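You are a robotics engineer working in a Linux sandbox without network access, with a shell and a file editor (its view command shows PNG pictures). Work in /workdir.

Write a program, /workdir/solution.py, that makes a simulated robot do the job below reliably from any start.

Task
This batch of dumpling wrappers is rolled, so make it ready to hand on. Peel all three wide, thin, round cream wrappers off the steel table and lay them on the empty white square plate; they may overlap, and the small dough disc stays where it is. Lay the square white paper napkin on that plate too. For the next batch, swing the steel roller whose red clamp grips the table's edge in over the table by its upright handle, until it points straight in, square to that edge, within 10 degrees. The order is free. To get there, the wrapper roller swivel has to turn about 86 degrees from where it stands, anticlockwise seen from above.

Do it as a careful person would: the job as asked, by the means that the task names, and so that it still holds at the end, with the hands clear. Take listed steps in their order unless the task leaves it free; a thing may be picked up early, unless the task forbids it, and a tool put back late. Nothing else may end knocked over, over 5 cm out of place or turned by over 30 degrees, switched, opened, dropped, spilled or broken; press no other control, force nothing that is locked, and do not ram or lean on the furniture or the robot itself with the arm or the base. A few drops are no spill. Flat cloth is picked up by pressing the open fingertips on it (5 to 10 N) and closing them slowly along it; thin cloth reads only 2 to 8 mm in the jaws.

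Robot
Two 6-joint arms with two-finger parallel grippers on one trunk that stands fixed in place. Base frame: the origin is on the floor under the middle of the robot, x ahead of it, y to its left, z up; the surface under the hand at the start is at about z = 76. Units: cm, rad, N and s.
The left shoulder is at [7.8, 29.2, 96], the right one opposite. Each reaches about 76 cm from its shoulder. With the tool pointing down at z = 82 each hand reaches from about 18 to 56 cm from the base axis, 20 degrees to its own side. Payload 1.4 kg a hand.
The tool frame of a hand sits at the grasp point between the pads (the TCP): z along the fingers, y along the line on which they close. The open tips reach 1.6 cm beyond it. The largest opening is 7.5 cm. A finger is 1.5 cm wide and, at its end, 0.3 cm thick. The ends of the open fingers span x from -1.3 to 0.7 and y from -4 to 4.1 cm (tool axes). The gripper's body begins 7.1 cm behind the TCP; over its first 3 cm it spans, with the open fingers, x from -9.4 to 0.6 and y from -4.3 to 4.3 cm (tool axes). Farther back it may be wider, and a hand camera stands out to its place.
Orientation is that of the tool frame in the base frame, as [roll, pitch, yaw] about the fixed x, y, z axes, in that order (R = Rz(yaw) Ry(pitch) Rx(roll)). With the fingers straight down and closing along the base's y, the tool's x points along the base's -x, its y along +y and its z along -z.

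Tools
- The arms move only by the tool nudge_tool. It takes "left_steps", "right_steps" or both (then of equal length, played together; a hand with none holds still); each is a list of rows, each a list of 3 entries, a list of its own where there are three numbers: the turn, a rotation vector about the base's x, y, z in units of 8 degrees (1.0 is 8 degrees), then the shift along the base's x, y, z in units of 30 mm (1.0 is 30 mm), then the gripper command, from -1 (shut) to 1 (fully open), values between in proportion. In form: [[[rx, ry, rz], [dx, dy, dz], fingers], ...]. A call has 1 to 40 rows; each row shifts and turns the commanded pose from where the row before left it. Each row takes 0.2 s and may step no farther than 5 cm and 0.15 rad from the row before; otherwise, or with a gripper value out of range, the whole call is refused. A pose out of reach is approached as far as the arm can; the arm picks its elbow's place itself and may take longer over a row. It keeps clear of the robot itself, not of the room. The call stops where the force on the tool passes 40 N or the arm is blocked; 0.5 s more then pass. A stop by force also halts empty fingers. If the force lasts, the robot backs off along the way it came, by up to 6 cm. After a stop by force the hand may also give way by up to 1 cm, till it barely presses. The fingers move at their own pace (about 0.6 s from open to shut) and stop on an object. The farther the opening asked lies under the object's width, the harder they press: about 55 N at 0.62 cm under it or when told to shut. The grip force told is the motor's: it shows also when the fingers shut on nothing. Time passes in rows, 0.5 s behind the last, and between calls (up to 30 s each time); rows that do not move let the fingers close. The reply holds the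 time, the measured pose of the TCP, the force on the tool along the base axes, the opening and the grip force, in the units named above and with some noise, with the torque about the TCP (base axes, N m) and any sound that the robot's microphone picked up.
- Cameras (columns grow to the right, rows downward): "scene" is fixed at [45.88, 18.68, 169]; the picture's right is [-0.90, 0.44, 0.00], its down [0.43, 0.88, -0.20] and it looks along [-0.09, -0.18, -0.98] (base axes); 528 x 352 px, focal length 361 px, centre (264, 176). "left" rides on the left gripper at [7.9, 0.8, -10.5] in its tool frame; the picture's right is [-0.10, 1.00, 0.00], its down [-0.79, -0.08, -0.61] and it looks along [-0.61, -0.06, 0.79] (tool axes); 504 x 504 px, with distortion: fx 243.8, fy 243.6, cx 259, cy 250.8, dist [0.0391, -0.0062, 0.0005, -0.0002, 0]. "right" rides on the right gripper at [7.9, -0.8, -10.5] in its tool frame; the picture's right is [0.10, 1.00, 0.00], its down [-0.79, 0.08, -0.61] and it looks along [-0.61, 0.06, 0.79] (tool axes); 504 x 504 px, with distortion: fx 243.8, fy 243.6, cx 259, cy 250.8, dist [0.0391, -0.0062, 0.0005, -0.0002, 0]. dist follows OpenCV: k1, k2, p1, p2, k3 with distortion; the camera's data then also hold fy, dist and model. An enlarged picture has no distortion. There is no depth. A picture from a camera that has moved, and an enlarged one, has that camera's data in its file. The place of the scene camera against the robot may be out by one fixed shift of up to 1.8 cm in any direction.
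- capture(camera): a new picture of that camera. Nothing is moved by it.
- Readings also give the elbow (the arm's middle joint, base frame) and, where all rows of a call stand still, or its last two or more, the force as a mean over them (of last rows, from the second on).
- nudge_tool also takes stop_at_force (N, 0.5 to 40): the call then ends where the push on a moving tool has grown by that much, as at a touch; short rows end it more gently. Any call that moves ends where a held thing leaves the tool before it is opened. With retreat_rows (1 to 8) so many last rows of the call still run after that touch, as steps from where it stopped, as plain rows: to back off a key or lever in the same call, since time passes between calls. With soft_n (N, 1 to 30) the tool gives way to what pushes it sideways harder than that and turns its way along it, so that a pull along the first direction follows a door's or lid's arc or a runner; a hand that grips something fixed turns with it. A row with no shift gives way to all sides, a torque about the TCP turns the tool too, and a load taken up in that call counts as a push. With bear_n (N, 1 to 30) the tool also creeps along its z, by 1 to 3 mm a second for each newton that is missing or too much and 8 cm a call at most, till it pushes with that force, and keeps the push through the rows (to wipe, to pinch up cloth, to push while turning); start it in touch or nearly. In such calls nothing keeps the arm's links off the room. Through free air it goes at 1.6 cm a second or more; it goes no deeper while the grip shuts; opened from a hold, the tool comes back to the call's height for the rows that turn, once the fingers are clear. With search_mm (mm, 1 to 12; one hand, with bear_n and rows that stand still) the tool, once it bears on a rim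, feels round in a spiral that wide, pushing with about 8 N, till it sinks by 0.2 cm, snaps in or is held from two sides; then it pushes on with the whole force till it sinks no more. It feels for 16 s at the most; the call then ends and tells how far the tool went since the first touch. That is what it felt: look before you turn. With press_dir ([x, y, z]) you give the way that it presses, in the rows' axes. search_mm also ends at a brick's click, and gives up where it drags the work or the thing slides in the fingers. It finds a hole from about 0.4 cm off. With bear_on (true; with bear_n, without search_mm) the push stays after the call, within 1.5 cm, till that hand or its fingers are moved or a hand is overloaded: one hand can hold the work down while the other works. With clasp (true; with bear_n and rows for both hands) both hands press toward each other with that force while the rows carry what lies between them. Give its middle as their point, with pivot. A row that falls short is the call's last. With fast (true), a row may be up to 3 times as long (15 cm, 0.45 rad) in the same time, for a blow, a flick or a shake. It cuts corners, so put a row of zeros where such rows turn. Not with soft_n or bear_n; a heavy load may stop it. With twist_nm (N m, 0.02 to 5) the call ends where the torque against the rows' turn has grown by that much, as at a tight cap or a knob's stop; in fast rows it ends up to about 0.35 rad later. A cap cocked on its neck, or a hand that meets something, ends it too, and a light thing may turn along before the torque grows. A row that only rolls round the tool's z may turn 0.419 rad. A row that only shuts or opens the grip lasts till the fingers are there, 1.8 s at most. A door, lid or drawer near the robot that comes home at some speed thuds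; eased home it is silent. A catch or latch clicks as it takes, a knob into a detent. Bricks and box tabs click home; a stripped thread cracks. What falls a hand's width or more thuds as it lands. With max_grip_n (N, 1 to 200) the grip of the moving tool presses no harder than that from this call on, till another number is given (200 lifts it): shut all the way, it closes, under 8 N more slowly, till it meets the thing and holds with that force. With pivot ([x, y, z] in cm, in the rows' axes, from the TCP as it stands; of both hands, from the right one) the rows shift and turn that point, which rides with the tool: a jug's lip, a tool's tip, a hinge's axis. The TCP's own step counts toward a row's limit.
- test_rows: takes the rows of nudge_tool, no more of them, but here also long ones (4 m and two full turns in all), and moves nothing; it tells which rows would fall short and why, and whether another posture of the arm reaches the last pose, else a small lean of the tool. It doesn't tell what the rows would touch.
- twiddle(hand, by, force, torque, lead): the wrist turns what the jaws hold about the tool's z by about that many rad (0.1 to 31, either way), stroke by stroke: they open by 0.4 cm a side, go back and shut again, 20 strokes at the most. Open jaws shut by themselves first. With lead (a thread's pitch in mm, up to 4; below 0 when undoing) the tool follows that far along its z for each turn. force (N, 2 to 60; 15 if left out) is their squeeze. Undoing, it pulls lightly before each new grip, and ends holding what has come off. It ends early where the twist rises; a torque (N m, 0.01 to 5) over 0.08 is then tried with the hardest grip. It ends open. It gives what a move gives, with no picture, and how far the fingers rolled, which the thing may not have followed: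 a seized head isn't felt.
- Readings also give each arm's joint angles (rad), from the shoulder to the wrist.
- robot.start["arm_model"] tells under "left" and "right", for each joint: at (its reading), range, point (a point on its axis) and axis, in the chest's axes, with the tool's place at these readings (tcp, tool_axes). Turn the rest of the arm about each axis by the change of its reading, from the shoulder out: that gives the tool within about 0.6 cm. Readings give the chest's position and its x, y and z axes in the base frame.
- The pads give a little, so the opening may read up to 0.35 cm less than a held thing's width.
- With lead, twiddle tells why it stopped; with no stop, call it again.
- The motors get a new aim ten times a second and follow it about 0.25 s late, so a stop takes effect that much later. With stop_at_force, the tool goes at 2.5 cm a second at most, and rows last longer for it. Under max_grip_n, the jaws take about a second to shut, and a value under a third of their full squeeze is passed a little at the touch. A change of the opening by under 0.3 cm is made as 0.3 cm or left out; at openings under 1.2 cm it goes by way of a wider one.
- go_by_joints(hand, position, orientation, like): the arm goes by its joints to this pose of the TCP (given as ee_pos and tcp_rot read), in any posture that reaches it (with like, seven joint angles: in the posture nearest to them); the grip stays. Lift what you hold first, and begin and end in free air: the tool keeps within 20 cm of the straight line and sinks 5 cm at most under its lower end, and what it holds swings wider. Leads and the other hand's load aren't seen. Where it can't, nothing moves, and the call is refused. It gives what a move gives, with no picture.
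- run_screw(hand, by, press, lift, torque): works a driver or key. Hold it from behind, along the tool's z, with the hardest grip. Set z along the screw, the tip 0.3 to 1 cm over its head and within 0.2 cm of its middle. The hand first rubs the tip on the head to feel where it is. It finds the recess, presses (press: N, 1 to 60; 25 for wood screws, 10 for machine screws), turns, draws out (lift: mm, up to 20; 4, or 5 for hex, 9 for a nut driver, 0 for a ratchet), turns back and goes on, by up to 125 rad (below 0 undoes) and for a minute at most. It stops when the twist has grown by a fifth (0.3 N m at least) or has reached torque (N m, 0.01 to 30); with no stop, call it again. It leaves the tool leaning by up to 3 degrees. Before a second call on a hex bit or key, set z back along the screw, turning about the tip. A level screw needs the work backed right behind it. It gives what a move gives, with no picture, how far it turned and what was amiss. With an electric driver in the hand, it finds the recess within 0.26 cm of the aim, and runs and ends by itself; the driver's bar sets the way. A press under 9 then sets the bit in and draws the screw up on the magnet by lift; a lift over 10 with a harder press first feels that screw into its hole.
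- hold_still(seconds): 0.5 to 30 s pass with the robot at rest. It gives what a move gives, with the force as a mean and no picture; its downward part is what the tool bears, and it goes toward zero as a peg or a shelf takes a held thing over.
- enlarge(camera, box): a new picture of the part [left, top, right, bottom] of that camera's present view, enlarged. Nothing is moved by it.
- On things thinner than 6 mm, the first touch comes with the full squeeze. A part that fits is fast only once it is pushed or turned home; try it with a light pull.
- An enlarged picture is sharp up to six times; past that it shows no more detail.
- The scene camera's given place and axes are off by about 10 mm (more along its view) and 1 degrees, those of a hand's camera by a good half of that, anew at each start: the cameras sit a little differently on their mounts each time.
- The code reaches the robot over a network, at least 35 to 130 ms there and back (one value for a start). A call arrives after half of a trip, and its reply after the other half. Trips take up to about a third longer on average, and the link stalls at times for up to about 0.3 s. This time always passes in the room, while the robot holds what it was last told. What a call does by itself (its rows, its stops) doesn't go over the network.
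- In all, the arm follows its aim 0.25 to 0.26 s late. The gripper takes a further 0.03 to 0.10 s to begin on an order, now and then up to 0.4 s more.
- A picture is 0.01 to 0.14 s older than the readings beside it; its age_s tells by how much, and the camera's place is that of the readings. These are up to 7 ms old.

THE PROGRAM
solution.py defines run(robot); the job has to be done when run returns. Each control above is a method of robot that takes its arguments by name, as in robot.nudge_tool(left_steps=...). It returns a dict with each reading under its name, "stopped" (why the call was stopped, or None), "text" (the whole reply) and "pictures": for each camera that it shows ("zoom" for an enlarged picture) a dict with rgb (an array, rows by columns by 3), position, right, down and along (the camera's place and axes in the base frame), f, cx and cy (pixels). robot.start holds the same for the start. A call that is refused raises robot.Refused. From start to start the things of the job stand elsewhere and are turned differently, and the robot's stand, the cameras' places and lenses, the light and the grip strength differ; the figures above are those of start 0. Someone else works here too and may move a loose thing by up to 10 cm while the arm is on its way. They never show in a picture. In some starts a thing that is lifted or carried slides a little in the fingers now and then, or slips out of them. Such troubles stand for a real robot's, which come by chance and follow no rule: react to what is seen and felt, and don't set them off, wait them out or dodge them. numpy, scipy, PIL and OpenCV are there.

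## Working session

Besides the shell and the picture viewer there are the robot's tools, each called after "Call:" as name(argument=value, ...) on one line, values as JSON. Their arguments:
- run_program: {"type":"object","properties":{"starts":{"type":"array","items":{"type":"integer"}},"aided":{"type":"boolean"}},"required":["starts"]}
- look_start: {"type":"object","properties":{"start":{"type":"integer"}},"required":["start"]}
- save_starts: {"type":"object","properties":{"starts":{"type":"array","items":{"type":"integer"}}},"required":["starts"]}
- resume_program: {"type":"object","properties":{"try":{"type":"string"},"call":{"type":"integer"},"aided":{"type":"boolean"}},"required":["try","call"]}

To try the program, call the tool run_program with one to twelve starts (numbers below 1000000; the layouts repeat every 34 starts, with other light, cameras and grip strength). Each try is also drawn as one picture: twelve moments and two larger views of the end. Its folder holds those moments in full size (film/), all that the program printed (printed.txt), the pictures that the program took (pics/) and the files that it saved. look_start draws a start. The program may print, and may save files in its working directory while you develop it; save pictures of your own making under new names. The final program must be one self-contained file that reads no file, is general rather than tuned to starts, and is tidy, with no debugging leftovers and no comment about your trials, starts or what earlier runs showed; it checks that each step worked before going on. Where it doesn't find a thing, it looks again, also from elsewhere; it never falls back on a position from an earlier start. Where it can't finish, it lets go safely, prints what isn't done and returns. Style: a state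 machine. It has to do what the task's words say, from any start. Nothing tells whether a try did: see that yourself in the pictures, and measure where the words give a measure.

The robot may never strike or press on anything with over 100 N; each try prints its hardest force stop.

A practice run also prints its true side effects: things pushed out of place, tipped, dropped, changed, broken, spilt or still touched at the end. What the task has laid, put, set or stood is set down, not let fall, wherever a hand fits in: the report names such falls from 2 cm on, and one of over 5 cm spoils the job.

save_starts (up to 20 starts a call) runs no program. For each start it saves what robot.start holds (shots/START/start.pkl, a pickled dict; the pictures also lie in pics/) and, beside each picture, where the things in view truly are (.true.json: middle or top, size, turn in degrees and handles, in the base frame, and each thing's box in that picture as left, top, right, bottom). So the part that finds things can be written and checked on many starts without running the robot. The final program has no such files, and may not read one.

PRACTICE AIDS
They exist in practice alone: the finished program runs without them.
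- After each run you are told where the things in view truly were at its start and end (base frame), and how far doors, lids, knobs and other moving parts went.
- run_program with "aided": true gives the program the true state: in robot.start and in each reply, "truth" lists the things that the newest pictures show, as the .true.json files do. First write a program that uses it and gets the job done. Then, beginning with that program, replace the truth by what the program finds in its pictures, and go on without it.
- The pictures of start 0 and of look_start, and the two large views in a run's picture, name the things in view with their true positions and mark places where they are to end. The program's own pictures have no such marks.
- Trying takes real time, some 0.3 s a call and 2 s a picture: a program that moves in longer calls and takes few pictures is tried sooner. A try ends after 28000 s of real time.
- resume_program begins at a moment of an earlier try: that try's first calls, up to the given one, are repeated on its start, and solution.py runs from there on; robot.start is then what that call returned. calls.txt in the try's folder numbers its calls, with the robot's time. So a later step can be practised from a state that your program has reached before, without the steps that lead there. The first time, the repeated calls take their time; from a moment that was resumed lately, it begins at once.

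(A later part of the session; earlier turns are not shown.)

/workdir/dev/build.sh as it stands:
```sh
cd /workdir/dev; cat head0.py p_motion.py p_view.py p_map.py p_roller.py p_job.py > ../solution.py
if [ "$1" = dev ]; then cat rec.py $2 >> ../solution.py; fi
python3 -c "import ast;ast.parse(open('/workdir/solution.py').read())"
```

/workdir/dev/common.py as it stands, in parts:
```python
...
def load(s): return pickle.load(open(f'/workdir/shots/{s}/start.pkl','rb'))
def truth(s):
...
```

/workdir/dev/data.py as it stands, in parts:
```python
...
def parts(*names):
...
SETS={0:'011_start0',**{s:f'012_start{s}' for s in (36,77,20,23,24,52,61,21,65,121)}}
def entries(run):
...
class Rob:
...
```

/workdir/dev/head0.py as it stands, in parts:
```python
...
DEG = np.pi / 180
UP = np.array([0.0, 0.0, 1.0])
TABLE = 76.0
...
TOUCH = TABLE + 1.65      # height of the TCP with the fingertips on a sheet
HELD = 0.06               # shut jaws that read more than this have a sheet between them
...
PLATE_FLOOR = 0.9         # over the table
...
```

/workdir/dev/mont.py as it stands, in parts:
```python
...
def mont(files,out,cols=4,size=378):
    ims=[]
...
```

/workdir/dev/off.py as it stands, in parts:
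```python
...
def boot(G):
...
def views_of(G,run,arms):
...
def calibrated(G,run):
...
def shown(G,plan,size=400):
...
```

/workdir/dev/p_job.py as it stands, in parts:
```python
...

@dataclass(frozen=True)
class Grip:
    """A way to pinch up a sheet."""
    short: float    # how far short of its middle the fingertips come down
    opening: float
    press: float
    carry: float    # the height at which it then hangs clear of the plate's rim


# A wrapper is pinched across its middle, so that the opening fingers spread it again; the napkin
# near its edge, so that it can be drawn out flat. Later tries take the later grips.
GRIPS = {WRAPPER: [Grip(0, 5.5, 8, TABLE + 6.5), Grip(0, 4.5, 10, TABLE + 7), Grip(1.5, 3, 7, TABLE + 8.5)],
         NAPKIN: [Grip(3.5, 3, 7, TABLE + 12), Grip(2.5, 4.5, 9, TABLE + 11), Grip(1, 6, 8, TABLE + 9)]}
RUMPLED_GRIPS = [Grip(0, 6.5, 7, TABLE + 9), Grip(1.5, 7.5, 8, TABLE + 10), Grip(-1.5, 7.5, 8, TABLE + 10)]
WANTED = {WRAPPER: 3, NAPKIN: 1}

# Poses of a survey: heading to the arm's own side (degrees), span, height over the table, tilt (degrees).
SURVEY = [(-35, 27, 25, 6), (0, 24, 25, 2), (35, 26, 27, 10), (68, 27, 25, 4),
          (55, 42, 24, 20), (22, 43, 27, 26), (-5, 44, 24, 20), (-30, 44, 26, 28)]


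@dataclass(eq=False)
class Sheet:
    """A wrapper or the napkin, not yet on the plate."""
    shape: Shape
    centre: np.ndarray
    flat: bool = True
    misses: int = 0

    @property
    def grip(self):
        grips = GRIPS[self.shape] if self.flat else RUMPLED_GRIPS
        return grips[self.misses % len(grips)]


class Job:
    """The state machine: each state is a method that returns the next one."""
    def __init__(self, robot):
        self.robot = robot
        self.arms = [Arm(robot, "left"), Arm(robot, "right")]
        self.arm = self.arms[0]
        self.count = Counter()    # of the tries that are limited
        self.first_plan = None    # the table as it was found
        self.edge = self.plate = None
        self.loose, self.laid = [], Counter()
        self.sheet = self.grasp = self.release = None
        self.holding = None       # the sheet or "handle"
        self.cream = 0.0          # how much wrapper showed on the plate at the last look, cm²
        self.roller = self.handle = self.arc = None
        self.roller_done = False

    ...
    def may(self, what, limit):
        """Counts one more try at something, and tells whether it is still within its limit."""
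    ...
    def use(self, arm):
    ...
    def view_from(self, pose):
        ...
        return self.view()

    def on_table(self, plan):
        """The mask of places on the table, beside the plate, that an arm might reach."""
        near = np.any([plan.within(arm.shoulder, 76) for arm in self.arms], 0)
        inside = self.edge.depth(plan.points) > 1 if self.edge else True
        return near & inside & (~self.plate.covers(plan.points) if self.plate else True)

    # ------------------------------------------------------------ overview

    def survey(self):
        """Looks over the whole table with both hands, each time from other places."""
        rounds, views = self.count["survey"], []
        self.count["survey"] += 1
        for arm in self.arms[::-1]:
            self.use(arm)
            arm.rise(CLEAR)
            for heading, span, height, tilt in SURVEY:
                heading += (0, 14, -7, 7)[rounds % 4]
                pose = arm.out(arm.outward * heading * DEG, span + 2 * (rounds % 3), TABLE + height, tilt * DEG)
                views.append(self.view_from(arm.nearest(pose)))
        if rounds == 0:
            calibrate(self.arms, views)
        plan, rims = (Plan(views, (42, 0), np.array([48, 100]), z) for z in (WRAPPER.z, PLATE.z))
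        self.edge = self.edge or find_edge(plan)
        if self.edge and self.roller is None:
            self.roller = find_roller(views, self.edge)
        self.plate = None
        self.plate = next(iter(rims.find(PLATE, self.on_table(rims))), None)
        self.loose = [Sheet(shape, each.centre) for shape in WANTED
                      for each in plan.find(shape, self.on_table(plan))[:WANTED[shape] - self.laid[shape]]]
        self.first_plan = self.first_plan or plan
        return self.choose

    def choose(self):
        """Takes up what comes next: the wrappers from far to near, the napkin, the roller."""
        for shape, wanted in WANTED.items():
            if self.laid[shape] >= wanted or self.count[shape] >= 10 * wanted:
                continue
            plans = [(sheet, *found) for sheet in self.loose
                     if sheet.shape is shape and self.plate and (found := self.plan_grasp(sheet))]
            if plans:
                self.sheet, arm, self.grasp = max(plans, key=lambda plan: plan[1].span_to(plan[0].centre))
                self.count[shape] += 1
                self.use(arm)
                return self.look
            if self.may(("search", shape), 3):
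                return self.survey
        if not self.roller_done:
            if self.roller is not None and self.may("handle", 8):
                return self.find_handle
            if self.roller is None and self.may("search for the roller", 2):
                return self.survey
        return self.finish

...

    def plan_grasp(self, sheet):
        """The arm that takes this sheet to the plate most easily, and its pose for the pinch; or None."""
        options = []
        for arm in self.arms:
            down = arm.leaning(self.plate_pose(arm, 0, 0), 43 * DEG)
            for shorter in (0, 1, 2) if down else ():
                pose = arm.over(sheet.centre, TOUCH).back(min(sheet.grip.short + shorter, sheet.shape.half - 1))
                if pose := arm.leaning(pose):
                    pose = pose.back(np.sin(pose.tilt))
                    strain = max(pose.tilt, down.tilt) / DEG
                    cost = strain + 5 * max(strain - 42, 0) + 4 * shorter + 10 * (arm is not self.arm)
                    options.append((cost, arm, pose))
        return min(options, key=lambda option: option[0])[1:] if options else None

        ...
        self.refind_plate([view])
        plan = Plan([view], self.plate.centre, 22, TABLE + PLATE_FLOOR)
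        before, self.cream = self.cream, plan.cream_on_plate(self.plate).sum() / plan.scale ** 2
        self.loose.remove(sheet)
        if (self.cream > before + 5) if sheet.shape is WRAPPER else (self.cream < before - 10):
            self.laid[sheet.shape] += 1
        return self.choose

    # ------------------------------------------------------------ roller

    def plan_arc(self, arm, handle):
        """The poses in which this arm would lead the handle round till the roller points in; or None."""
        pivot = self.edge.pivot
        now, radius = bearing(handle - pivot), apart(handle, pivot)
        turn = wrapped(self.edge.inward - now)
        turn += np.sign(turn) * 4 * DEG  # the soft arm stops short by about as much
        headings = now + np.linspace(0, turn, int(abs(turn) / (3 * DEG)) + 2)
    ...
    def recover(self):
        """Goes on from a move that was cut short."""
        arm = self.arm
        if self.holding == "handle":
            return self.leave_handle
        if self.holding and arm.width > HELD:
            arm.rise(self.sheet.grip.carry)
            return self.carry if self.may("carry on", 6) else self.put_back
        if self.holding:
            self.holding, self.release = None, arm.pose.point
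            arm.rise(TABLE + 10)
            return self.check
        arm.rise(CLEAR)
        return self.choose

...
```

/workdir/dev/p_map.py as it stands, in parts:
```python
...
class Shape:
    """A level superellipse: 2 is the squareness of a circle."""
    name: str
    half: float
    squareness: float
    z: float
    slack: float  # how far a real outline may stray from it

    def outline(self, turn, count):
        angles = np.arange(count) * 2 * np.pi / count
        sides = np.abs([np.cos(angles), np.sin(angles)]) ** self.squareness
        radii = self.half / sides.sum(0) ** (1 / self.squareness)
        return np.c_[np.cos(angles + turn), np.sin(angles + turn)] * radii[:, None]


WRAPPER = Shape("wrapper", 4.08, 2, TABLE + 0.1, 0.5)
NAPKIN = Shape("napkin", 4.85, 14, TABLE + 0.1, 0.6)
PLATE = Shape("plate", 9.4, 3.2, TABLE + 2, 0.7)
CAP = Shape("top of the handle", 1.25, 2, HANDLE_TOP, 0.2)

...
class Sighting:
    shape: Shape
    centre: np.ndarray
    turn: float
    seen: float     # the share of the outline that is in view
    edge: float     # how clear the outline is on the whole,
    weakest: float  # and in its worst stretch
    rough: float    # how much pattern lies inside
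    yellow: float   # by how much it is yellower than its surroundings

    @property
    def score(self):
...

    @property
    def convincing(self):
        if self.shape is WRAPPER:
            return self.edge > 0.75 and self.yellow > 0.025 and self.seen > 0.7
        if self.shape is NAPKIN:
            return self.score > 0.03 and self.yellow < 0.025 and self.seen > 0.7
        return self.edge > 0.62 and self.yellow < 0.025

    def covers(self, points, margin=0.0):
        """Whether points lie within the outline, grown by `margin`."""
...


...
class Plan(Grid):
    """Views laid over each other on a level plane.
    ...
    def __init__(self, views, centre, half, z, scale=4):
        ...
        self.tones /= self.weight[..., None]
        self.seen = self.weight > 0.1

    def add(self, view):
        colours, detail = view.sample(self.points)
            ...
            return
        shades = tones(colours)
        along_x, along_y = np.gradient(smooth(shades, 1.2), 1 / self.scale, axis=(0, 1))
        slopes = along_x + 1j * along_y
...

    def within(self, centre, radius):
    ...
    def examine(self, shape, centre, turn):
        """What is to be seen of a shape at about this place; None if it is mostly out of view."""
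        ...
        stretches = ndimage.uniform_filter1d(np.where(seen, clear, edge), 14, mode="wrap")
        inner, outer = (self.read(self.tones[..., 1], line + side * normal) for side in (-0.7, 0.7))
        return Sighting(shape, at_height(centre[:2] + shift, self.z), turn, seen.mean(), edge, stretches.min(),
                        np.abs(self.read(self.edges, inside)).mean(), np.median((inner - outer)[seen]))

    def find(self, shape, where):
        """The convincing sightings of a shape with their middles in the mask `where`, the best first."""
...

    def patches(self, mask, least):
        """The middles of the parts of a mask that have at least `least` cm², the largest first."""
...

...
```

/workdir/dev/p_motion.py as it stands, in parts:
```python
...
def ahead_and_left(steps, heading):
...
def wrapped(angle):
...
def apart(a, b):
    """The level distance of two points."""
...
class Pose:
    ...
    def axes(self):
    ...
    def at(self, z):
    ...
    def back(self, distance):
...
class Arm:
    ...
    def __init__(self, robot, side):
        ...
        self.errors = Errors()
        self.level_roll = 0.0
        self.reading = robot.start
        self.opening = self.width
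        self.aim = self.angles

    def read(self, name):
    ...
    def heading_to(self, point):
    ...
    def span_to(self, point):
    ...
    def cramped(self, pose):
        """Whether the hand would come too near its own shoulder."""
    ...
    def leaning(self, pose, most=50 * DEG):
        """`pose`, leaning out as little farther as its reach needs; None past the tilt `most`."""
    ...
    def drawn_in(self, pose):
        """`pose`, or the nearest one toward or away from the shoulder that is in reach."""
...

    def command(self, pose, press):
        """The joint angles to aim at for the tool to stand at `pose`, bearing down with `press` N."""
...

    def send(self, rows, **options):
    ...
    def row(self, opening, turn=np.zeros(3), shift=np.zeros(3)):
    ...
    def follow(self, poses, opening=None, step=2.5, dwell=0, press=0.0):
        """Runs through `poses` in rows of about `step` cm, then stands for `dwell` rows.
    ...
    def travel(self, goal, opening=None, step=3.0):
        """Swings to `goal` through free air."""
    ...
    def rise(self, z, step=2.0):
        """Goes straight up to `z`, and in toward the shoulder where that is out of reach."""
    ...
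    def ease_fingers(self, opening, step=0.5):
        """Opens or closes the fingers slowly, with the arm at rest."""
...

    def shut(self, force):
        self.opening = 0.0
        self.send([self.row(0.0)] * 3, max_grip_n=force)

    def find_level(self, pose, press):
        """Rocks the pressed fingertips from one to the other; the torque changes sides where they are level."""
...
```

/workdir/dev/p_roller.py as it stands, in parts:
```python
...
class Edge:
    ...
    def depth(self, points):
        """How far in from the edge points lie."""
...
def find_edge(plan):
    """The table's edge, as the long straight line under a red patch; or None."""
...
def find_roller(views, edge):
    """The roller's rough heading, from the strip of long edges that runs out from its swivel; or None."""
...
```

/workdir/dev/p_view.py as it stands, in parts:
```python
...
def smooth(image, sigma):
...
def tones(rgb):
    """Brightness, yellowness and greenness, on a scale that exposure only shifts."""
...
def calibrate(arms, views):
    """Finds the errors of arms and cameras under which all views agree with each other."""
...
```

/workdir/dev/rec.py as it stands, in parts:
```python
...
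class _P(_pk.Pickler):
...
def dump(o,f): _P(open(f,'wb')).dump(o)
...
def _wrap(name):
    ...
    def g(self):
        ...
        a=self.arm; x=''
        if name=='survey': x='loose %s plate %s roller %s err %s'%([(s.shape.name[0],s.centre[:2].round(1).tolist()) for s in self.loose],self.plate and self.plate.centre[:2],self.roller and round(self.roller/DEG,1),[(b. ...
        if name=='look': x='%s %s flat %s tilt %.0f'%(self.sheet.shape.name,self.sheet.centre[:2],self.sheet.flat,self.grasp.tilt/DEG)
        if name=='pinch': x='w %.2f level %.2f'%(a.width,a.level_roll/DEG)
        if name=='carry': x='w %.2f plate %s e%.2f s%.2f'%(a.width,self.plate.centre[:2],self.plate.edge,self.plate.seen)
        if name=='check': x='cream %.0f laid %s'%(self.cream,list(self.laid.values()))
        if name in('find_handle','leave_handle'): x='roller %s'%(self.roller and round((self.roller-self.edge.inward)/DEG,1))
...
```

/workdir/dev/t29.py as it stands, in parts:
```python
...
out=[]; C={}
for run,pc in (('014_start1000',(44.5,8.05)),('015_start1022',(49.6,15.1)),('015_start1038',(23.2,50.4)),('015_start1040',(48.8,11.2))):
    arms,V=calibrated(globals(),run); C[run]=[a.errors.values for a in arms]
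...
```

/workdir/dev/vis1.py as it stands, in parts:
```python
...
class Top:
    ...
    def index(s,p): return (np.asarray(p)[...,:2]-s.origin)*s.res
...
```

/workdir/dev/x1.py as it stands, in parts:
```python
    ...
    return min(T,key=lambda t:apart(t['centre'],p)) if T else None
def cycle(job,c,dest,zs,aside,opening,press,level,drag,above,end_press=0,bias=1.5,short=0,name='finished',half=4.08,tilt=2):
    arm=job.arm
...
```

View /workdir/dev/v.png

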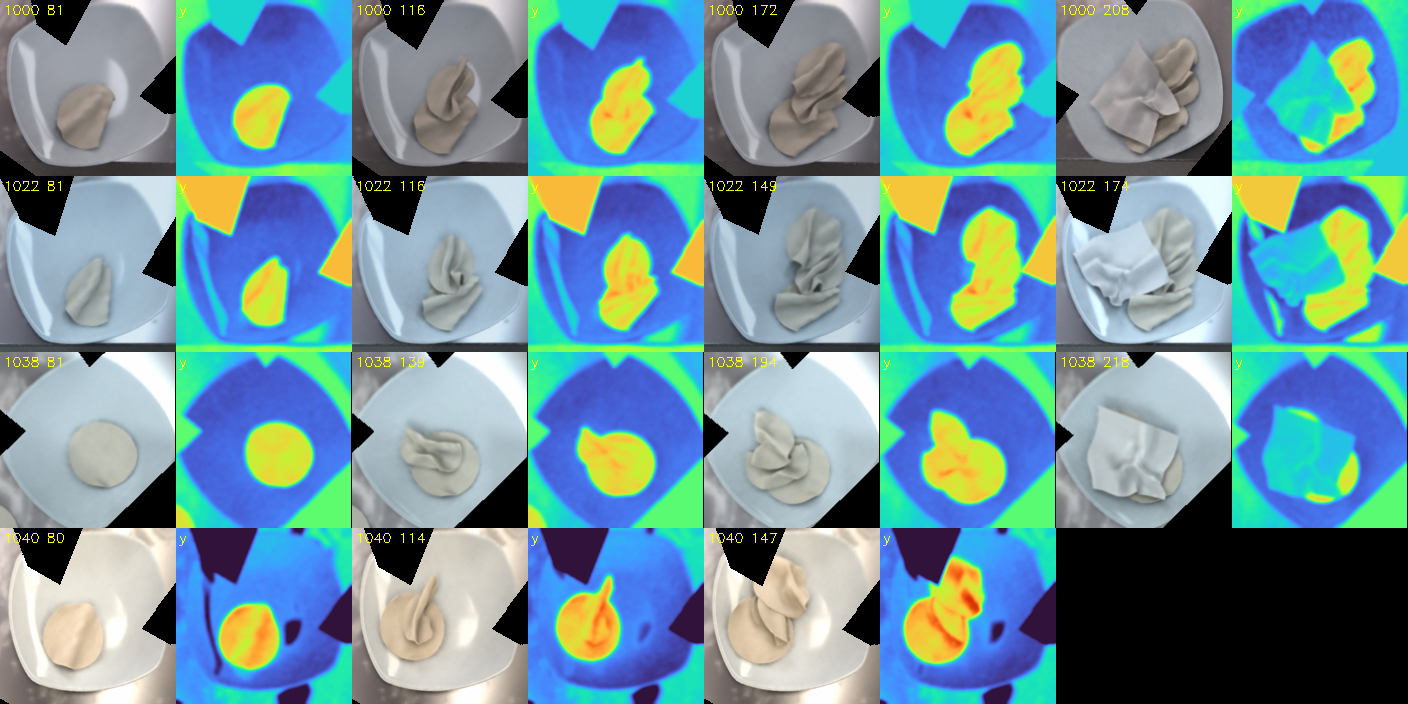

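```bash
cd /workdir; cat >> dev/off.py <<'E'
def quick(G,run):
    import pickle
    f='/workdir/dev/cal2.pkl'; C=pickle.load(open(f,'rb'))
    if run not in C:
        arms,V=calibrated(G,run); C[run]=[a.errors.values for a in arms]; pickle.dump(C,open(f,'wb')); return arms,V
    st,P,L=entries(run); arms=[G['Arm'](Rob(st),s) for s in('left','right')]
    for a,e in zip(arms,C[run]): a.errors=G['Errors'](e)
    return arms,views_of(G,run,arms)
def sg(s): return s and '(%.1f %.1f) t%.0f seen%.2f e%.2f w%.2f r%.2f y%.3f S%.2f'%(*s.centre[:2],s.turn/np.pi*180,s.seen,s.edge,s.weakest,s.rough,s.yellow,s.score)
E
cat > dev/t30.py <<'E'
from off import *
boot(globals())
arms,V=quick(globals(),'015_start1040'); K=[k for k,v in V.items() if v.tag=='look' and k>147][:6]; print(K)
out=[]; c=np.array([65.4,-2.8,76.1])
for k in K: out.append((str(k),V[k].rgb[...,::-1].astype(np.uint8)))
for ks in (K[:3],K[3:],list(V)[:16]):
    plan=Plan([V[k] for k in ks],c,14,NAPKIN.z); print(ks,[sg(s) for s in plan.find(NAPKIN,plan.within(c,12))],'|',sg(plan.examine(NAPKIN,c,12*DEG))); out+=[('p',x) for x in shown(globals(),plan)]
mont.mont(out,'/workdir/dev/v.png',6,250)
E
cd dev; python3 t30.py
```

```text
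[149, 152, 154, 160, 163, 165]
[149, 152, 154] ['(65.7 -3.1) t12 seen1.00 e0.55 w0.38 r0.15 y-0.013 S0.21'] | (65.7 -3.0) t12 seen1.00 e0.54 w0.34 r0.15 y-0.013 S0.16
[160, 163, 165] [] | (65.1 -2.8) t12 seen1.00 e0.67 w0.39 r0.10 y0.038 S0.41
[4, 6, 9, 11, 14, 16, 19, 21, 25, 28, 30, 33, 35, 38, 40, 43] ['(65.0 -2.7) t12 seen1.00 e0.61 w0.36 r0.15 y0.020 S0.23'] | (65.1 -2.7) t12 seen1.00 e0.58 w0.36 r0.15 y0.019 S0.20
```

View /workdir/dev/v.png

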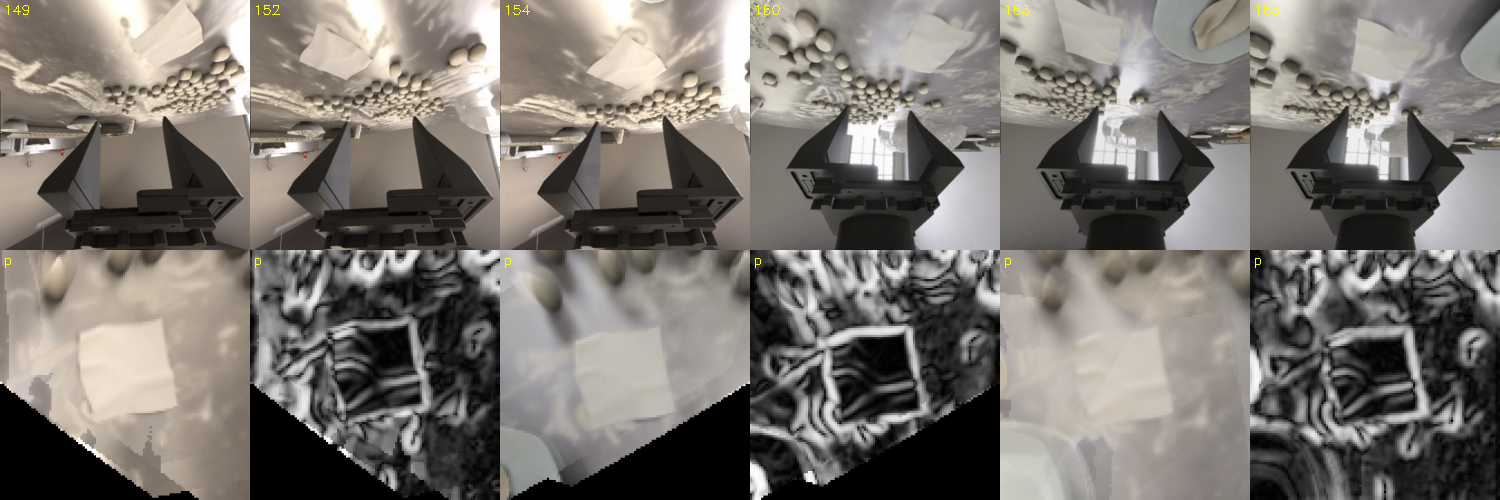

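```bash
cd /workdir; cat > dev/t31.py <<'E'
from off import *
boot(globals()); G=globals()
out=[]
sets=[(s,)+survey(s,G) for s in SETS]
for run,s in (('014_start1000',1000),('015_start1022',1022),('015_start1038',1038),('015_start1040',1040)):
    arms,V=quick(G,run); sets.append((s,{a.side:a for a in arms},{'survey':list(V.values())[:16]},truth(s%34)))
import pickle
for s,arms,V,T in sets:
    views=[v for k,vs in V.items() if 'surv' in k or k.startswith('s') for v in vs][:16]
    pl=np.array([t['centre'] for t in T if 'plate' in t['name']][0]); W=[np.array(t['centre']) for t in T if 'finished' in t['name']]; N=[np.array(t['centre']) for t in T if 'napkin' in t['name']]
    line='%4d'%s; cast={}
    for side,a in arms.items():
        own=[v for v in views if v.arm is a]; p=Plan(own,(pl[0],pl[1]),40,76.1,2); y=p.tones[...,1]
        m=lambda c,r: np.median(y[p.within(c,r)&p.seen]) if (p.within(c,r)&p.seen).any() else np.nan
        b=m(pl,5); cast[side]=b; line+='  %s plate %+.2f W %s N %s'%(side[0],b,np.array([m(w,2.5)-b for w in W]).round(2),np.array([m(n,3)-b for n in N]).round(2))
    print(line)
    acc=0;wt=1e-9
    for side,a in arms.items():
        p=Plan([v for v in views if v.arm is a],(48,20 if W[0][0]>40 else 45),45,76.1,2)
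        if np.isfinite(cast[side]): acc=acc+(p.tones[...,1]-cast[side])*p.weight; wt=wt+p.weight
    y=acc/wt; out.append((str(s),cv2.applyColorMap(np.clip((y+.03)*1100,0,255).astype(np.uint8),cv2.COLORMAP_TURBO)[::-1,::-1].repeat(2,0).repeat(2,1)))
mont.mont(out,'/workdir/dev/v.png',5,290)
E
cd dev; python3 t31.py
```

```text
   0  l plate -0.07 W [0.13 0.13 0.13] N [0.05]  r plate -0.09 W [0.14 0.14 0.13] N [0.05]
  36  l plate -0.04 W [0.11 0.11 0.1 ] N [0.02]  r plate -0.12 W [ nan 0.13 0.13] N [0.05]
  77  l plate -0.10 W [0.12 0.13 0.13] N [0.05]  r plate -0.02 W [ nan 0.13 0.14] N [0.05]
  20  l plate -0.08 W [0.13 0.13 0.13] N [0.05]  r plate -0.09 W [0.13 0.13 0.13] N [0.05]
  23  l plate -0.00 W [0.13 0.13 0.13] N [0.05]  r plate -0.06 W [nan nan nan] N [nan]
  24  l plate -0.09 W [0.13 0.13 0.13] N [0.05]  r plate -0.04 W [nan nan nan] N [nan]
  52  l plate -0.07 W [0.13 0.13 0.13] N [0.05]  r plate +nan W [nan nan nan] N [nan]
  61  l plate +0.00 W [0.13 0.14 0.13] N [0.05]  r plate -0.08 W [nan nan nan] N [0.05]
  21  l plate -0.07 W [0.13 0.13 0.13] N [0.05]  r plate -0.07 W [0.14 0.13 0.13] N [0.05]
  65  l plate -0.06 W [0.13 0.13 0.13] N [0.04]  r plate -0.05 W [0.13 0.13 0.12] N [0.04]
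 121  l plate -0.07 W [0.13 0.13 0.13] N [0.05]  r plate -0.06 W [ nan 0.13 0.13] N [0.05]
1000  l plate -0.05 W [0.13 0.12 0.12] N [0.05]  r plate -0.04 W [0.13 0.13 0.13] N [0.04]
1022  l plate -0.15 W [0.13 0.13 0.13] N [0.05]  r plate -0.09 W [ nan 0.13 0.13] N [0.04]
1038  l plate -0.09 W [0.13 0.13 0.13] N [0.05]  r plate +nan W [nan nan nan] N [nan]
1040  l plate +0.05 W [0.14 0.14 0.13] N [0.04]  r plate -0.01 W [0.13 0.13 0.13] N [0.06]
```

View /workdir/dev/v.png

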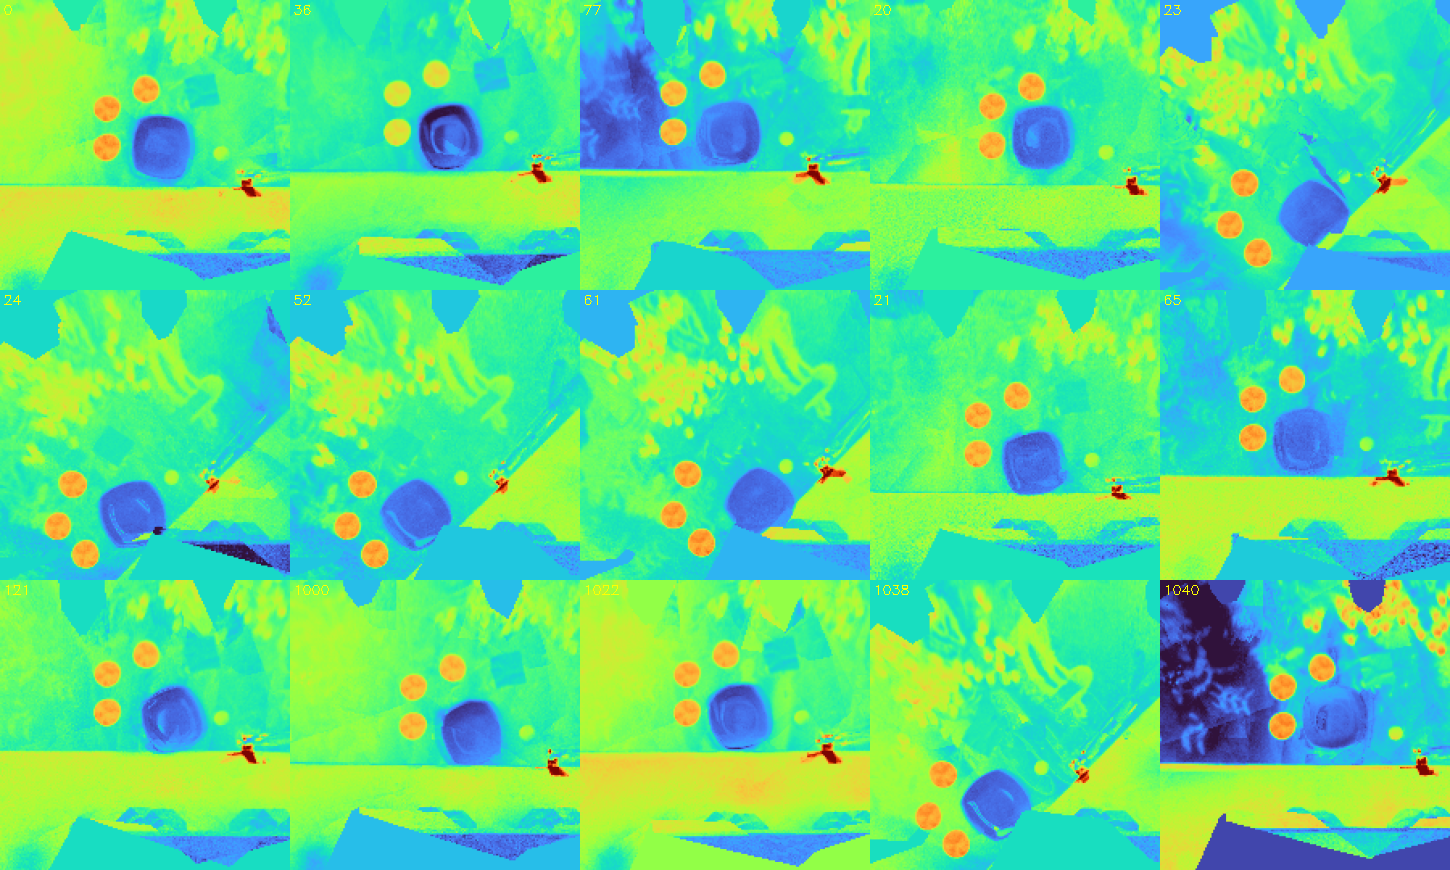

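```bash
cd /workdir
cp dev/p_job.py dev/p_job_v1.py; cp dev/p_map.py dev/p_map_v1.py; python3 - <<'E'
def edit(p,*pairs):
    s=open(p).read()
    for a,b in pairs:
        assert s.count(a)==1,(p,a,s.count(a)); s=s.replace(a,b)
    open(p,'w').write(s)
def cut(p,a,b,new):
    s=open(p).read(); i=s.index(a); j=s.index(b,i) if b else len(s); open(p,'w').write(s[:i]+new+s[j:])
open('dev/ed.py','w').write('''def edit(p,*pairs):
    p='/workdir/dev/'+p+'.py'; s=open(p).read()
    for a,b in pairs:
        assert s.count(a)==1,(p,a,s.count(a)); s=s.replace(a,b)
    open(p,'w').write(s)
def cut(p,a,b,new):
    p='/workdir/dev/'+p+'.py'; s=open(p).read(); assert s.count(a)==1,a; i=s.index(a); j=s.index(b,i) if b else len(s); open(p,'w').write(s[:i]+new+s[j:])
''')
edit('dev/p_motion.py',
("        self.level_roll = 0.0\n","        self.level_roll = 0.0\n        self.cast = 0.06  # how yellow a wrapper looks to its camera\n"),
("    def command(self, pose, press):",'''    def toward(self, pose, most):
        """`pose` leaning out by `most` at most, or else as near to its point as the arm gets."""
        return self.leaning(pose, most) or self.drawn_in(pose if self.cramped(pose) else replace(pose, tilt=most))

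    def facing(self, point, distance, steps=(0, 0), most=28 * DEG):
        """A pose that points at a place on the table from `distance`, then shifted by `steps` ahead and left."""
        pose = self.over(point, TOUCH)
        pose = replace(pose, tilt=self.toward(pose, most).tilt)
        return self.drawn_in(pose.moved(ahead_and_left(steps, pose.heading) - distance * pose.axes[:, 2]))

    def command(self, pose, press):'''),
('''    def shut(self, force):
        self.opening = 0.0
        self.send([self.row(0.0)] * 3, max_grip_n=force)''','''    def shut(self, force):
        """Shuts the fingers with this force at most; under 8 N they go slowly."""
        self.opening = 0.0
        self.send([self.row(0.0)] * 3, max_grip_n=force)'''))
edit('dev/p_map.py',
("    slack: float  # how far a real outline may stray from it\n","    slack: float  # how far a real outline may stray from it\n    tint: float   # its yellowness against that of a wrapper\n"),
("TABLE + 0.1, 0.5)","TABLE + 0.1, 0.5, 0.0)"),("TABLE + 0.1, 0.6)","TABLE + 0.1, 0.6, -0.085)"),("TABLE + 2, 0.7)","TABLE + 2, 0.7, -0.13)"),("HANDLE_TOP, 0.2)","HANDLE_TOP, 0.2, -0.1)"),
("    yellow: float   # by how much it is yellower than its surroundings\n","    tint: float     # its yellowness,\n    yellow: float   # and by how much that is above its surroundings'\n"),
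("self.yellow > 0.025 and self.seen","self.yellow > 0.015 and self.seen"),
("self.score > 0.03 and self.yellow < 0.025 and","self.score > 0.03 and abs(self.tint - NAPKIN.tint) < 0.045 and"),
("self.edge > 0.62 and self.yellow < 0.025","self.edge > 0.58 and self.yellow < 0.04"),
("        shades = tones(colours)\n","        shades = tones(colours) - [0, view.arm.cast, 0]\n"),
("        self.seen = self.weight > 0.1\n","        self.seen = self.weight > 0.1\n        self.tint = smooth(self.tones[..., 1], 1.0)\n"),
("self.read(self.tones[..., 1], line + side * normal)","self.read(self.tint, line + side * normal)"),
("np.abs(self.read(self.edges, inside)).mean(), np.median((inner - outer)[seen]))","np.abs(self.read(self.edges, inside)).mean(), np.median(self.read(self.tint, inside)),\n                        np.median((inner - outer)[seen]))"))
cut('dev/p_map.py',"    def patches(self",None,'''    def area(self, mask):
        return mask.sum() / self.scale ** 2

    def depth_in(self, mask):
        """For each cell, how far it lies inside a mask."""
        return ndimage.distance_transform_edt(mask) / self.scale

    def broad(self, mask, half_width):
        """A mask without its thin parts."""
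        core = self.depth_in(mask) > half_width
        return mask & (self.depth_in(~core) <= half_width) if core.any() else core

    def cream_patches(self, where):
        """The innermost points of the patches of wrapper dough, in whatever shape, within a mask."""
        seen = self.depth_in(self.seen) > 0.7
        cream = seen & (self.tint > -0.025) & (self.tint < 0.06)
        labels, count = ndimage.label(self.broad(cream & where, 0.8))
        points = []
        for patch in (labels == label for label in range(1, count + 1)):
            around = seen & ~cream & (self.depth_in(~patch) < 2)
            if 8 < self.area(patch) < 130 and around.any() and \\
                    np.median(self.tint[patch]) - np.median(self.tint[around]) > 0.03:
                points.append(self.points.reshape(-1, 3)[smooth(self.depth_in(patch), 3).argmax()])
        return points

    def load_of(self, plate):
        """How many cm² of wrapper and of napkin show on the plate."""
        dish = (self.depth_in(self.seen) > 0.7) & plate.covers(self.points, -0.7)
        over = self.tint - np.percentile(self.tint[dish], 12) if dish.any() else self.tint
        return {WRAPPER: self.area(dish & (over > 0.095)),
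                NAPKIN: self.area(self.broad(dish & (over > 0.033) & (over < 0.085), 1.2))}


def balance(arm, views, sightings):
    """Finds the colour cast of an arm's camera from things of known tint."""
    own = [view for view in views if view.arm is arm]
    patches = [(Plan(own, each.centre, 2.5, each.centre[2]), each.shape) for each in sightings]
    offsets = [np.median(patch.tint) - shape.tint for patch, shape in patches if patch.seen.all()]
    arm.cast += np.median(offsets) if offsets else 0.0
''')
cut('dev/p_job.py',"@dataclass(frozen=True)\nclass Grip","WANTED =",'''@dataclass(frozen=True)
class Grip:
    """A way to pinch up a sheet."""
    short: float    # where the fingertips come down: so far short of its middle,
    aside: float    # and so far to the side that faces the plate
    opening: float
    press: float
    hang: float     # how far it then hangs down

    @property
    def carry(self):
        """The height at which the sheet just clears the plate's rim."""
        return TOUCH + PLATE.z - TABLE + self.hang + 0.5


# A sheet that is pinched near its edge hangs like a curtain and can be drawn out flat again.
# Later tries take the later grips.
GRIPS = {WRAPPER: [Grip(0, 2.2, 2.2, 8, 5.2), Grip(0, 2.0, 2.4, 10, 4.9), Grip(0, 1.8, 3, 8, 4.4),
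                   Grip(0, 0.8, 4.5, 9, 3)],
         NAPKIN: [Grip(3.5, 0, 3, 7, 8), Grip(3, 0, 3, 9, 7.5), Grip(2.5, 0, 4.5, 9, 7), Grip(1, 0, 6, 8, 5.5)]}
RUMPLED_GRIPS = [Grip(0, 0.1, 3, 7, 5.5), Grip(1, 0, 4, 8, 6), Grip(0, 1, 3, 8, 6), Grip(0, 0.1, 5.5, 8, 4.5)]
''')
edit('dev/p_job.py',
("        self.sheet = self.grasp = self.release = None\n","        self.sheet = self.grasp = None\n        self.offset = None        # of the pinch from the held sheet's middle: ahead and left\n"),
("        self.cream = 0.0          # how much wrapper showed on the plate at the last look, cm²\n","        self.load = Counter()     # what showed on the plate at the last look, cm²\n"),
("    misses: int = 0\n","    misses: int = 0\n    slipped: bool = False\n"))
cut('dev/p_job.py',"    def on_table(self","    # ------------------------------------------------------------ overview",'''    def on_table(self, plan):
        """The mask of places on the table, beside the plate, that an arm might reach."""
        near = np.any([plan.within(arm.shoulder, 76) for arm in self.arms], 0)
        inside = self.edge.depth(plan.points) > 1 if self.edge else True
        return near & inside & (~self.plate.covers(plan.points, 1) if self.plate else True)

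    def sheets_in(self, plan, shape, where):
        """The sheets of this shape that a plan shows within a mask, flat ones first."""
        where = where & self.on_table(plan)
        sheets = [Sheet(shape, each.centre) for each in plan.find(shape, where)]
        if self.first_plan and shape is WRAPPER:
            for sheet in sheets:
                where &= ~plan.within(sheet.centre, shape.half + 0.8)
            where &= self.first_plan.read(self.bare * 1.0, plan.points) > 0.5
            sheets += [Sheet(shape, point, flat=False) for point in plan.cream_patches(where)]
        return sheets

''')
cut('dev/p_job.py',"        if rounds == 0:\n","    def choose(self):",'''        if rounds == 0:
            calibrate(self.arms, views)
        plan, rims = (Plan(views, (42, 0), np.array([48, 100]), z) for z in (WRAPPER.z, PLATE.z))
        self.edge = self.edge or find_edge(plan)
        if self.edge and self.roller is None:
            self.roller = find_roller(views, self.edge)
        self.plate = None
        self.plate = next(iter(rims.find(PLATE, self.on_table(rims))), None)
        if self.first_plan is None:
            wrappers = plan.find(WRAPPER, self.on_table(plan))[:WANTED[WRAPPER]]
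            for arm in self.arms:
                balance(arm, views, wrappers + [self.plate] * bool(self.plate))
            plan = self.first_plan = Plan(views, (42, 0), np.array([48, 100]), WRAPPER.z)
            self.bare = np.any([plan.within(each.centre, 6) for each in wrappers] + [plan.tint < -0.02], 0)
        self.loose = [sheet for shape, wanted in WANTED.items()
                      for sheet in self.sheets_in(plan, shape, True)[:wanted - self.laid[shape]]]
        return self.choose

''')
cut('dev/p_job.py',"            plans = [(sheet, *found)","            if self.may((\"search\"",'''            options = [(sheet, arm) for sheet in self.loose
                       if sheet.shape is shape and self.plate and (arm := self.arm_for(sheet))]
            if options:
                self.sheet, arm = max(options, key=lambda option: option[1].span_to(option[0].centre))
                self.count[shape] += 1
                self.use(arm)
                return self.look
''')
cut('dev/p_job.py',"    def plan_grasp(self","    # ------------------------------------------------------------ roller",'''    def plan_grasp(self, arm, sheet):
        """The pose in which this arm would pinch the sheet, with its offset from the middle; or None."""
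        grip, heading = sheet.grip, arm.heading_to(sheet.centre)
        side = np.copysign(1, wrapped(arm.heading_to(self.plate.centre) - heading))
        for shorter in (0, 1, 2):
            offset = np.array([-min(grip.short + shorter, sheet.shape.half - 1), side * grip.aside / (1 + shorter / 3)])
            if pose := arm.leaning(arm.over(sheet.centre, TOUCH).moved(ahead_and_left(offset, heading))):
                return pose.back(np.sin(pose.tilt)), offset
        return None

    def arm_for(self, sheet):
        """The arm that has to lean least to take this sheet to the plate; None if neither can."""
        strains = {}
        for arm in self.arms:
            planned, down = self.plan_grasp(arm, sheet), self.over_plate(arm, self.plate.centre)
            if planned and down:
                strains[arm] = max(planned[0].tilt, down.tilt) + 3 * DEG * (arm is not self.arm)
        return min(strains, key=strains.get, default=None)

    def over_plate(self, arm, point):
        """The pose with the fingertips on the plate's floor at or near `point`; None if out of reach.

        A hand that leaned farther would bring its camera down on the rim.
        """
        pose = arm.toward(arm.over(point, TOUCH + PLATE_FLOOR), 43 * DEG)
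        return pose if apart(pose.point, self.plate.centre) < apart(point, self.plate.centre) + 2 else None

    def refind_sheet(self):
        """Looks for the sheet round its last known place, and tells whether it is there."""
        arm, sheet = self.arm, self.sheet
        views = []
        for steps in [(2, 0)] if sheet.shape is WRAPPER else [(2, -8), (2, 8), (0, 0)]:
            views.append(self.view_from(arm.facing(sheet.centre, 16, steps)))
        return self.spot(views)

    def spot(self, views):
        sheet = self.sheet
        plan = Plan(views, sheet.centre, 22, sheet.shape.z)
        where = plan.within(sheet.centre, 15)
        for other in self.loose:
            if other is not sheet and other.shape is sheet.shape:
                where &= ~plan.within(other.centre, sheet.shape.half + 0.8)
        found = self.sheets_in(plan, sheet.shape, where)
        if found:
            nearest = min(found, key=lambda each: apart(each.centre, sheet.centre))
            sheet.centre, sheet.flat = nearest.centre, nearest.flat
        return bool(found)

    def refind_plate(self, view):
        plan = Plan([view], self.plate.centre, 27, PLATE.z)
        found = plan.find(PLATE, plan.within(self.plate.centre, 15))
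        self.plate = max(found, key=lambda each: each.edge * each.seen, default=self.plate)
        return bool(found)

    def look(self):
        """Finds the sheet anew from over it and then from close by, since it may have been moved."""
        arm, sheet, known = self.arm, self.sheet, self.sheet.centre
        if not self.refind_sheet():
            self.loose.remove(sheet)
            return self.choose
        if apart(known, sheet.centre) < 3:
            self.spot([self.view_from(arm.facing(sheet.centre, 7, most=45 * DEG))])
        planned = self.plan_grasp(arm, sheet)
        if planned is None or apart(known, sheet.centre) >= 3:
            return self.choose
        self.grasp, self.offset = planned
        return self.pinch

    def pinch(self):
        """Presses the open fingertips on the sheet, closes them slowly along it and peels it up."""
        arm, sheet, grasp, grip = self.arm, self.sheet, self.grasp, self.sheet.grip
        arm.follow([arm.drawn_in(grasp.moved(3 * UP))], grip.opening, step=1.5, dwell=1)
        arm.follow([grasp], step=0.6)
        arm.follow([grasp], step=0.5, press=grip.press, dwell=1)
        if sheet.flat and sheet.misses:
            grasp = arm.find_level(grasp, grip.press)
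        arm.ease_fingers(1.5)
        arm.shut(6)
        arm.shut(200)
        self.holding = sheet if arm.width > HELD else None
        sheet.misses += 1 - bool(self.holding)
        arm.follow([grasp], step=0.8)
        if self.holding:
            arm.rise(grip.carry, step=1.0)
            return self.carry
        arm.ease_fingers(grip.opening)
        arm.rise(TOUCH + 5)
        return self.choose

    def carry(self):
        """Brings the sheet, low over the table, to the plate and makes sure of where the plate stands."""
        arm, before = self.arm, self.plate.centre
        down = arm.toward(arm.over(before, TOUCH), 43 * DEG)
        for extra in (0, 8):
            arm.travel(arm.drawn_in(down.back(3).at(self.sheet.grip.carry + extra)), step=2)
            if arm.width <= HELD:
                return self.recover
            if self.refind_plate(self.view()):
                moved = apart(before, self.plate.centre) > 3
                return self.carry if moved and self.may("follow the plate", 10) else self.lay
        self.plate = None
        return self.put_back

    def lay(self):
        """Lays the sheet on the plate: the wrappers in a row like shingles, the napkin across them."""
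        arm, centre = self.arm, self.plate.centre
        slot = (0, 2 * (1 - self.laid[WRAPPER])) if self.sheet.shape is WRAPPER else (-1.5, 0)
        point = centre + ahead_and_left(slot, self.arms[0].heading_to(centre))
        offset = self.offset * max(0, 1 - 1 / np.linalg.norm(self.offset))
        pose = self.over_plate(arm, point + ahead_and_left(offset, arm.heading_to(point)))
        if pose is None:
            return self.put_back
        self.set_down(pose)
        return self.check

    def put_back(self):
        """Returns the sheet to where it lay, for the plate is not to be seen or reached."""
        self.set_down(self.grasp)
        return self.choose

    def set_down(self, pose):
        """Draws the hanging sheet out along the surface under `pose`, lets go of its edge and lifts off."""
        arm, grip = self.arm, self.sheet.grip
        along = ahead_and_left(self.offset / np.linalg.norm(self.offset), pose.heading)
        start = pose.moved((grip.hang + 0.3) * UP - min(grip.hang + 0.8, 6) * along)
        arm.travel(arm.drawn_in(start.at(max(grip.carry, start.point[2]))), step=2)
        arm.follow([arm.drawn_in(start), arm.drawn_in(pose.moved(1.4 * UP))], step=0.6, dwell=1)
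        self.holding, self.sheet.centre, self.sheet.slipped = None, pose.point, False
        arm.ease_fingers(max(grip.opening, 3))
        arm.rise(pose.point[2] + 6, step=1.0)

    def look_at_plate(self):
        """How much of each kind of sheet shows on the plate."""
        view = self.view_from(self.arm.facing(self.plate.centre, 17, (4, 0)))
        self.refind_plate(view)
        return Plan([view], self.plate.centre, 12, TABLE + PLATE_FLOOR).load_of(self.plate)

    def check(self):
        """Looks whether the sheet that has left the hand lies on the plate, or else beside it."""
        sheet, centre, before = self.sheet, self.plate.centre, self.load
        self.load = self.look_at_plate()
        more = {shape: self.load[shape] - before[shape] for shape in WANTED}
        shows = more[WRAPPER] > 6 if sheet.shape is WRAPPER else more[NAPKIN] - more[WRAPPER] > 22
        as_planned = not sheet.slipped and apart(centre, self.plate.centre) < 2
        if not (shows and as_planned) and self.refind_sheet():
            return self.choose
        self.loose.remove(sheet)
        self.laid[sheet.shape] += bool(shows or as_planned and self.load[sheet.shape] > 25)
        return self.choose

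''')
edit('dev/p_job.py',
('''            self.holding, self.release = None, arm.pose.point
            arm.rise(TABLE + 10)''','''            self.holding, self.sheet.centre, self.sheet.slipped = None, arm.pose.point, True
            arm.rise(TABLE + 10)'''),
("        self.first_plan = None    # the table as it was found\n","        self.first_plan = None    # the table as it was found,\n        self.bare = None          # and where it had nothing cream but the wrappers\n"))
edit('dev/rec.py',("x='%s %s flat %s tilt %.0f'%(self.sheet.shape.name,self.sheet.centre[:2],self.sheet.flat,self.grasp.tilt/DEG)","x='%s %s flat %s tilt %.0f'%(self.sheet.shape.name,self.sheet.centre[:2],self.sheet.flat,self.grasp.tilt/DEG if self.grasp else -1)"),
("x='cream %.0f laid %s'%(self.cream,list(self.laid.values()))","x='load %s laid %s'%([round(v) for v in self.load.values()],list(self.laid.values()))"),
("x='w %.2f plate %s e%.2f s%.2f'%(a.width,self.plate.centre[:2],self.plate.edge,self.plate.seen)","x=self.plate and 'w %.2f plate %s e%.2f s%.2f'%(a.width,self.plate.centre[:2],self.plate.edge,self.plate.seen)"),
("roller %s err %s'%(","roller %s cast %s'%("),("[(b.errors.joints/DEG).round(1) for b in self.arms])","np.array([b.cast for b in self.arms]))"),("[(s.shape.name[0],s.centre","[(s.shape.name[0]+'~'*(not s.flat),s.centre"))
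E
sh dev/build.sh dev; cd dev; cat > t32.py <<'E'
from off import *
boot(globals()); G=globals()
import time
class Done(Exception): pass
for run in ('014_start1000','015_start1022','015_start1038','015_start1040'):
    arms,V=quick(G,run); st,_,_=entries(run); job=Job(Rob(st)); job.arms=arms; it=iter(list(V.values())[:16])
    job.use=lambda a:None; job.view_from=lambda p: next(it); G['calibrate']=lambda *a:None
    for a in arms: a.rise=lambda z:None
    t=time.time(); Job.survey.__wrapped__(job); print(run,'%.1fs'%(time.time()-t),[a.cast for a in arms],[(s.shape.name,s.flat,s.centre[:2]) for s in job.loose], 'extra',[(s.flat,s.centre[:2]) for s in job.sheets_in(job.first_plan,WRAPPER,True)[3:]])
    for s in job.loose: a=job.arm_for(s); g,o=job.plan_grasp(a,s); print('  ',a.side,g.point,round(g.tilt/DEG),o,'|',[ (p.point,round(p.tilt/DEG)) for p in (a.facing(s.centre,16,(2,0)),a.facing(s.centre,7,most=45*DEG))])
    print('  loads',[[round(x) for x in Plan([v],job.plate.centre,12,76.9).load_of(job.plate).values()] for v in V.values() if v.tag=='check'])
E
python3 t32.py
```

```text
014_start1000 5.2s [np.float64(0.07906737241348773), np.float64(0.08732359494008929)] [('wrapper', True, array([47.46, 26.59])), ('wrapper', True, array([65.42, 14.28])), ('wrapper', True, array([59.51, 26.41])), ('napkin', True, array([65.01, -2.88]))] extra []
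   left [47.25 24.4  77.65] 2 [ 0.  -2.2] | [(array([47.41, 26.59, 93.64]), 2), (array([47.22, 26.61, 84.65]), 2)]
   left [64.28 12.31 77.65] 36 [ 0.  -2.2] | [(array([58.15, 16.2 , 91.78]), 28), (array([61.41, 15.34, 83.29]), 36)]
   left [59.03 24.23 77.65] 19 [ 0.  -2.2] | [(array([55.29, 26.69, 92.77]), 19), (array([57.18, 26.56, 84.25]), 19)]
   right [61.35 -4.57 77.65] 32 [-3.5  0. ] | [(array([56.83, -6.65, 91.78]), 28), (array([61.25, -4.61, 83.29]), 36)]
  loads [[39, 0], [57, 0], [80, 0], [43, 70]]
015_start1022 5.2s [np.float64(-0.024290441708039068), np.float64(0.038835836637212684)] [('wrapper', True, array([69.57, 19.51])), ('wrapper', True, array([51.54, 31.49])), ('wrapper', True, array([63.51, 31.42])), ('napkin', True, array([69.42,  2.36]))] extra []
   left [68.59 17.44 77.65] 40 [ 0.  -2.2] | [(array([59.7 , 21.14, 91.78]), 28), (array([65.23, 20.23, 83.09]), 39)]
   left [51.58 29.29 77.65] 2 [ 0.  -2.2] | [(array([48.49, 31.39, 93.64]), 2), (array([51.3 , 31.49, 84.65]), 2)]
   left [63.12 29.21 77.65] 27 [ 0.  -2.2] | [(array([58.41, 31.3 , 91.98]), 26), (array([60.35, 31.34, 83.89]), 27)]
   left [65.59  4.03 77.65] 42 [-3.5  0. ] | [(array([56.12,  8.16, 91.78]), 28), (array([64.88,  4.34, 82.6 ]), 45)]
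  loads [[34, 0], [56, 0], [84, 0], [68, 71]]
015_start1038 5.0s [np.float64(0.04622279616305315), 0.06] [('wrapper', True, array([32.43, 67.03])), ('wrapper', True, array([10.78, 62.99])), ('wrapper', True, array([19.46, 71.58])), ('napkin', True, array([44.18, 54.75]))] extra []
   left [34.2  65.72 77.65] 2 [ 0.  -2.2] | [(array([30.65, 64.54, 93.64]), 2), (array([32.28, 66.83, 84.65]), 2)]
   left [12.95 62.64 77.65] 2 [ 0.  -2.2] | [(array([10.98, 64.42, 93.64]), 2), (array([10.74, 62.75, 84.65]), 2)]
   left [21.54 70.87 77.65] 2 [ 0.  -2.2] | [(array([19.13, 70.58, 93.64]), 2), (array([19.38, 71.35, 84.65]), 2)]
   left [41.21 52.82 77.65] 2 [-3.5  0. ] | [(array([41.61, 53.08, 93.64]), 2), (array([43.97, 54.61, 84.65]), 2)]
  loads [[52, 0], [59, 0], [77, 0], [11, 90]]
015_start1040 5.0s [np.float64(0.18440148553167562), np.float64(0.12242407558591947)] [('wrapper', True, array([65.48, 14.48])), ('wrapper', True, array([59.57, 26.56])), ('wrapper', True, array([47.53, 26.75])), ('napkin', True, array([64.95, -2.69]))] extra []
   left [64.35 12.5  77.65] 36 [ 0.  -2.2] | [(array([57.25, 16.63, 91.78]), 28), (array([61.48, 15.52, 83.29]), 36)]
   left [59.07 24.39 77.65] 21 [ 0.  -2.2] | [(array([55.42, 26.83, 92.62]), 21), (array([57.09, 26.72, 84.19]), 21)]
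   left [47.32 24.56 77.65] 2 [ 0.  -2.2] | [(array([45.98, 26.87, 93.64]), 2), (array([47.29, 26.77, 84.65]), 2)]
   right [61.26 -4.4  77.65] 35 [-3.5  0. ] | [(array([55.87, -6.9 , 91.78]), 28), (array([60.96, -4.54, 83.09]), 39)]
  loads [[49, 11], [57, 0], [83, 8]]
```

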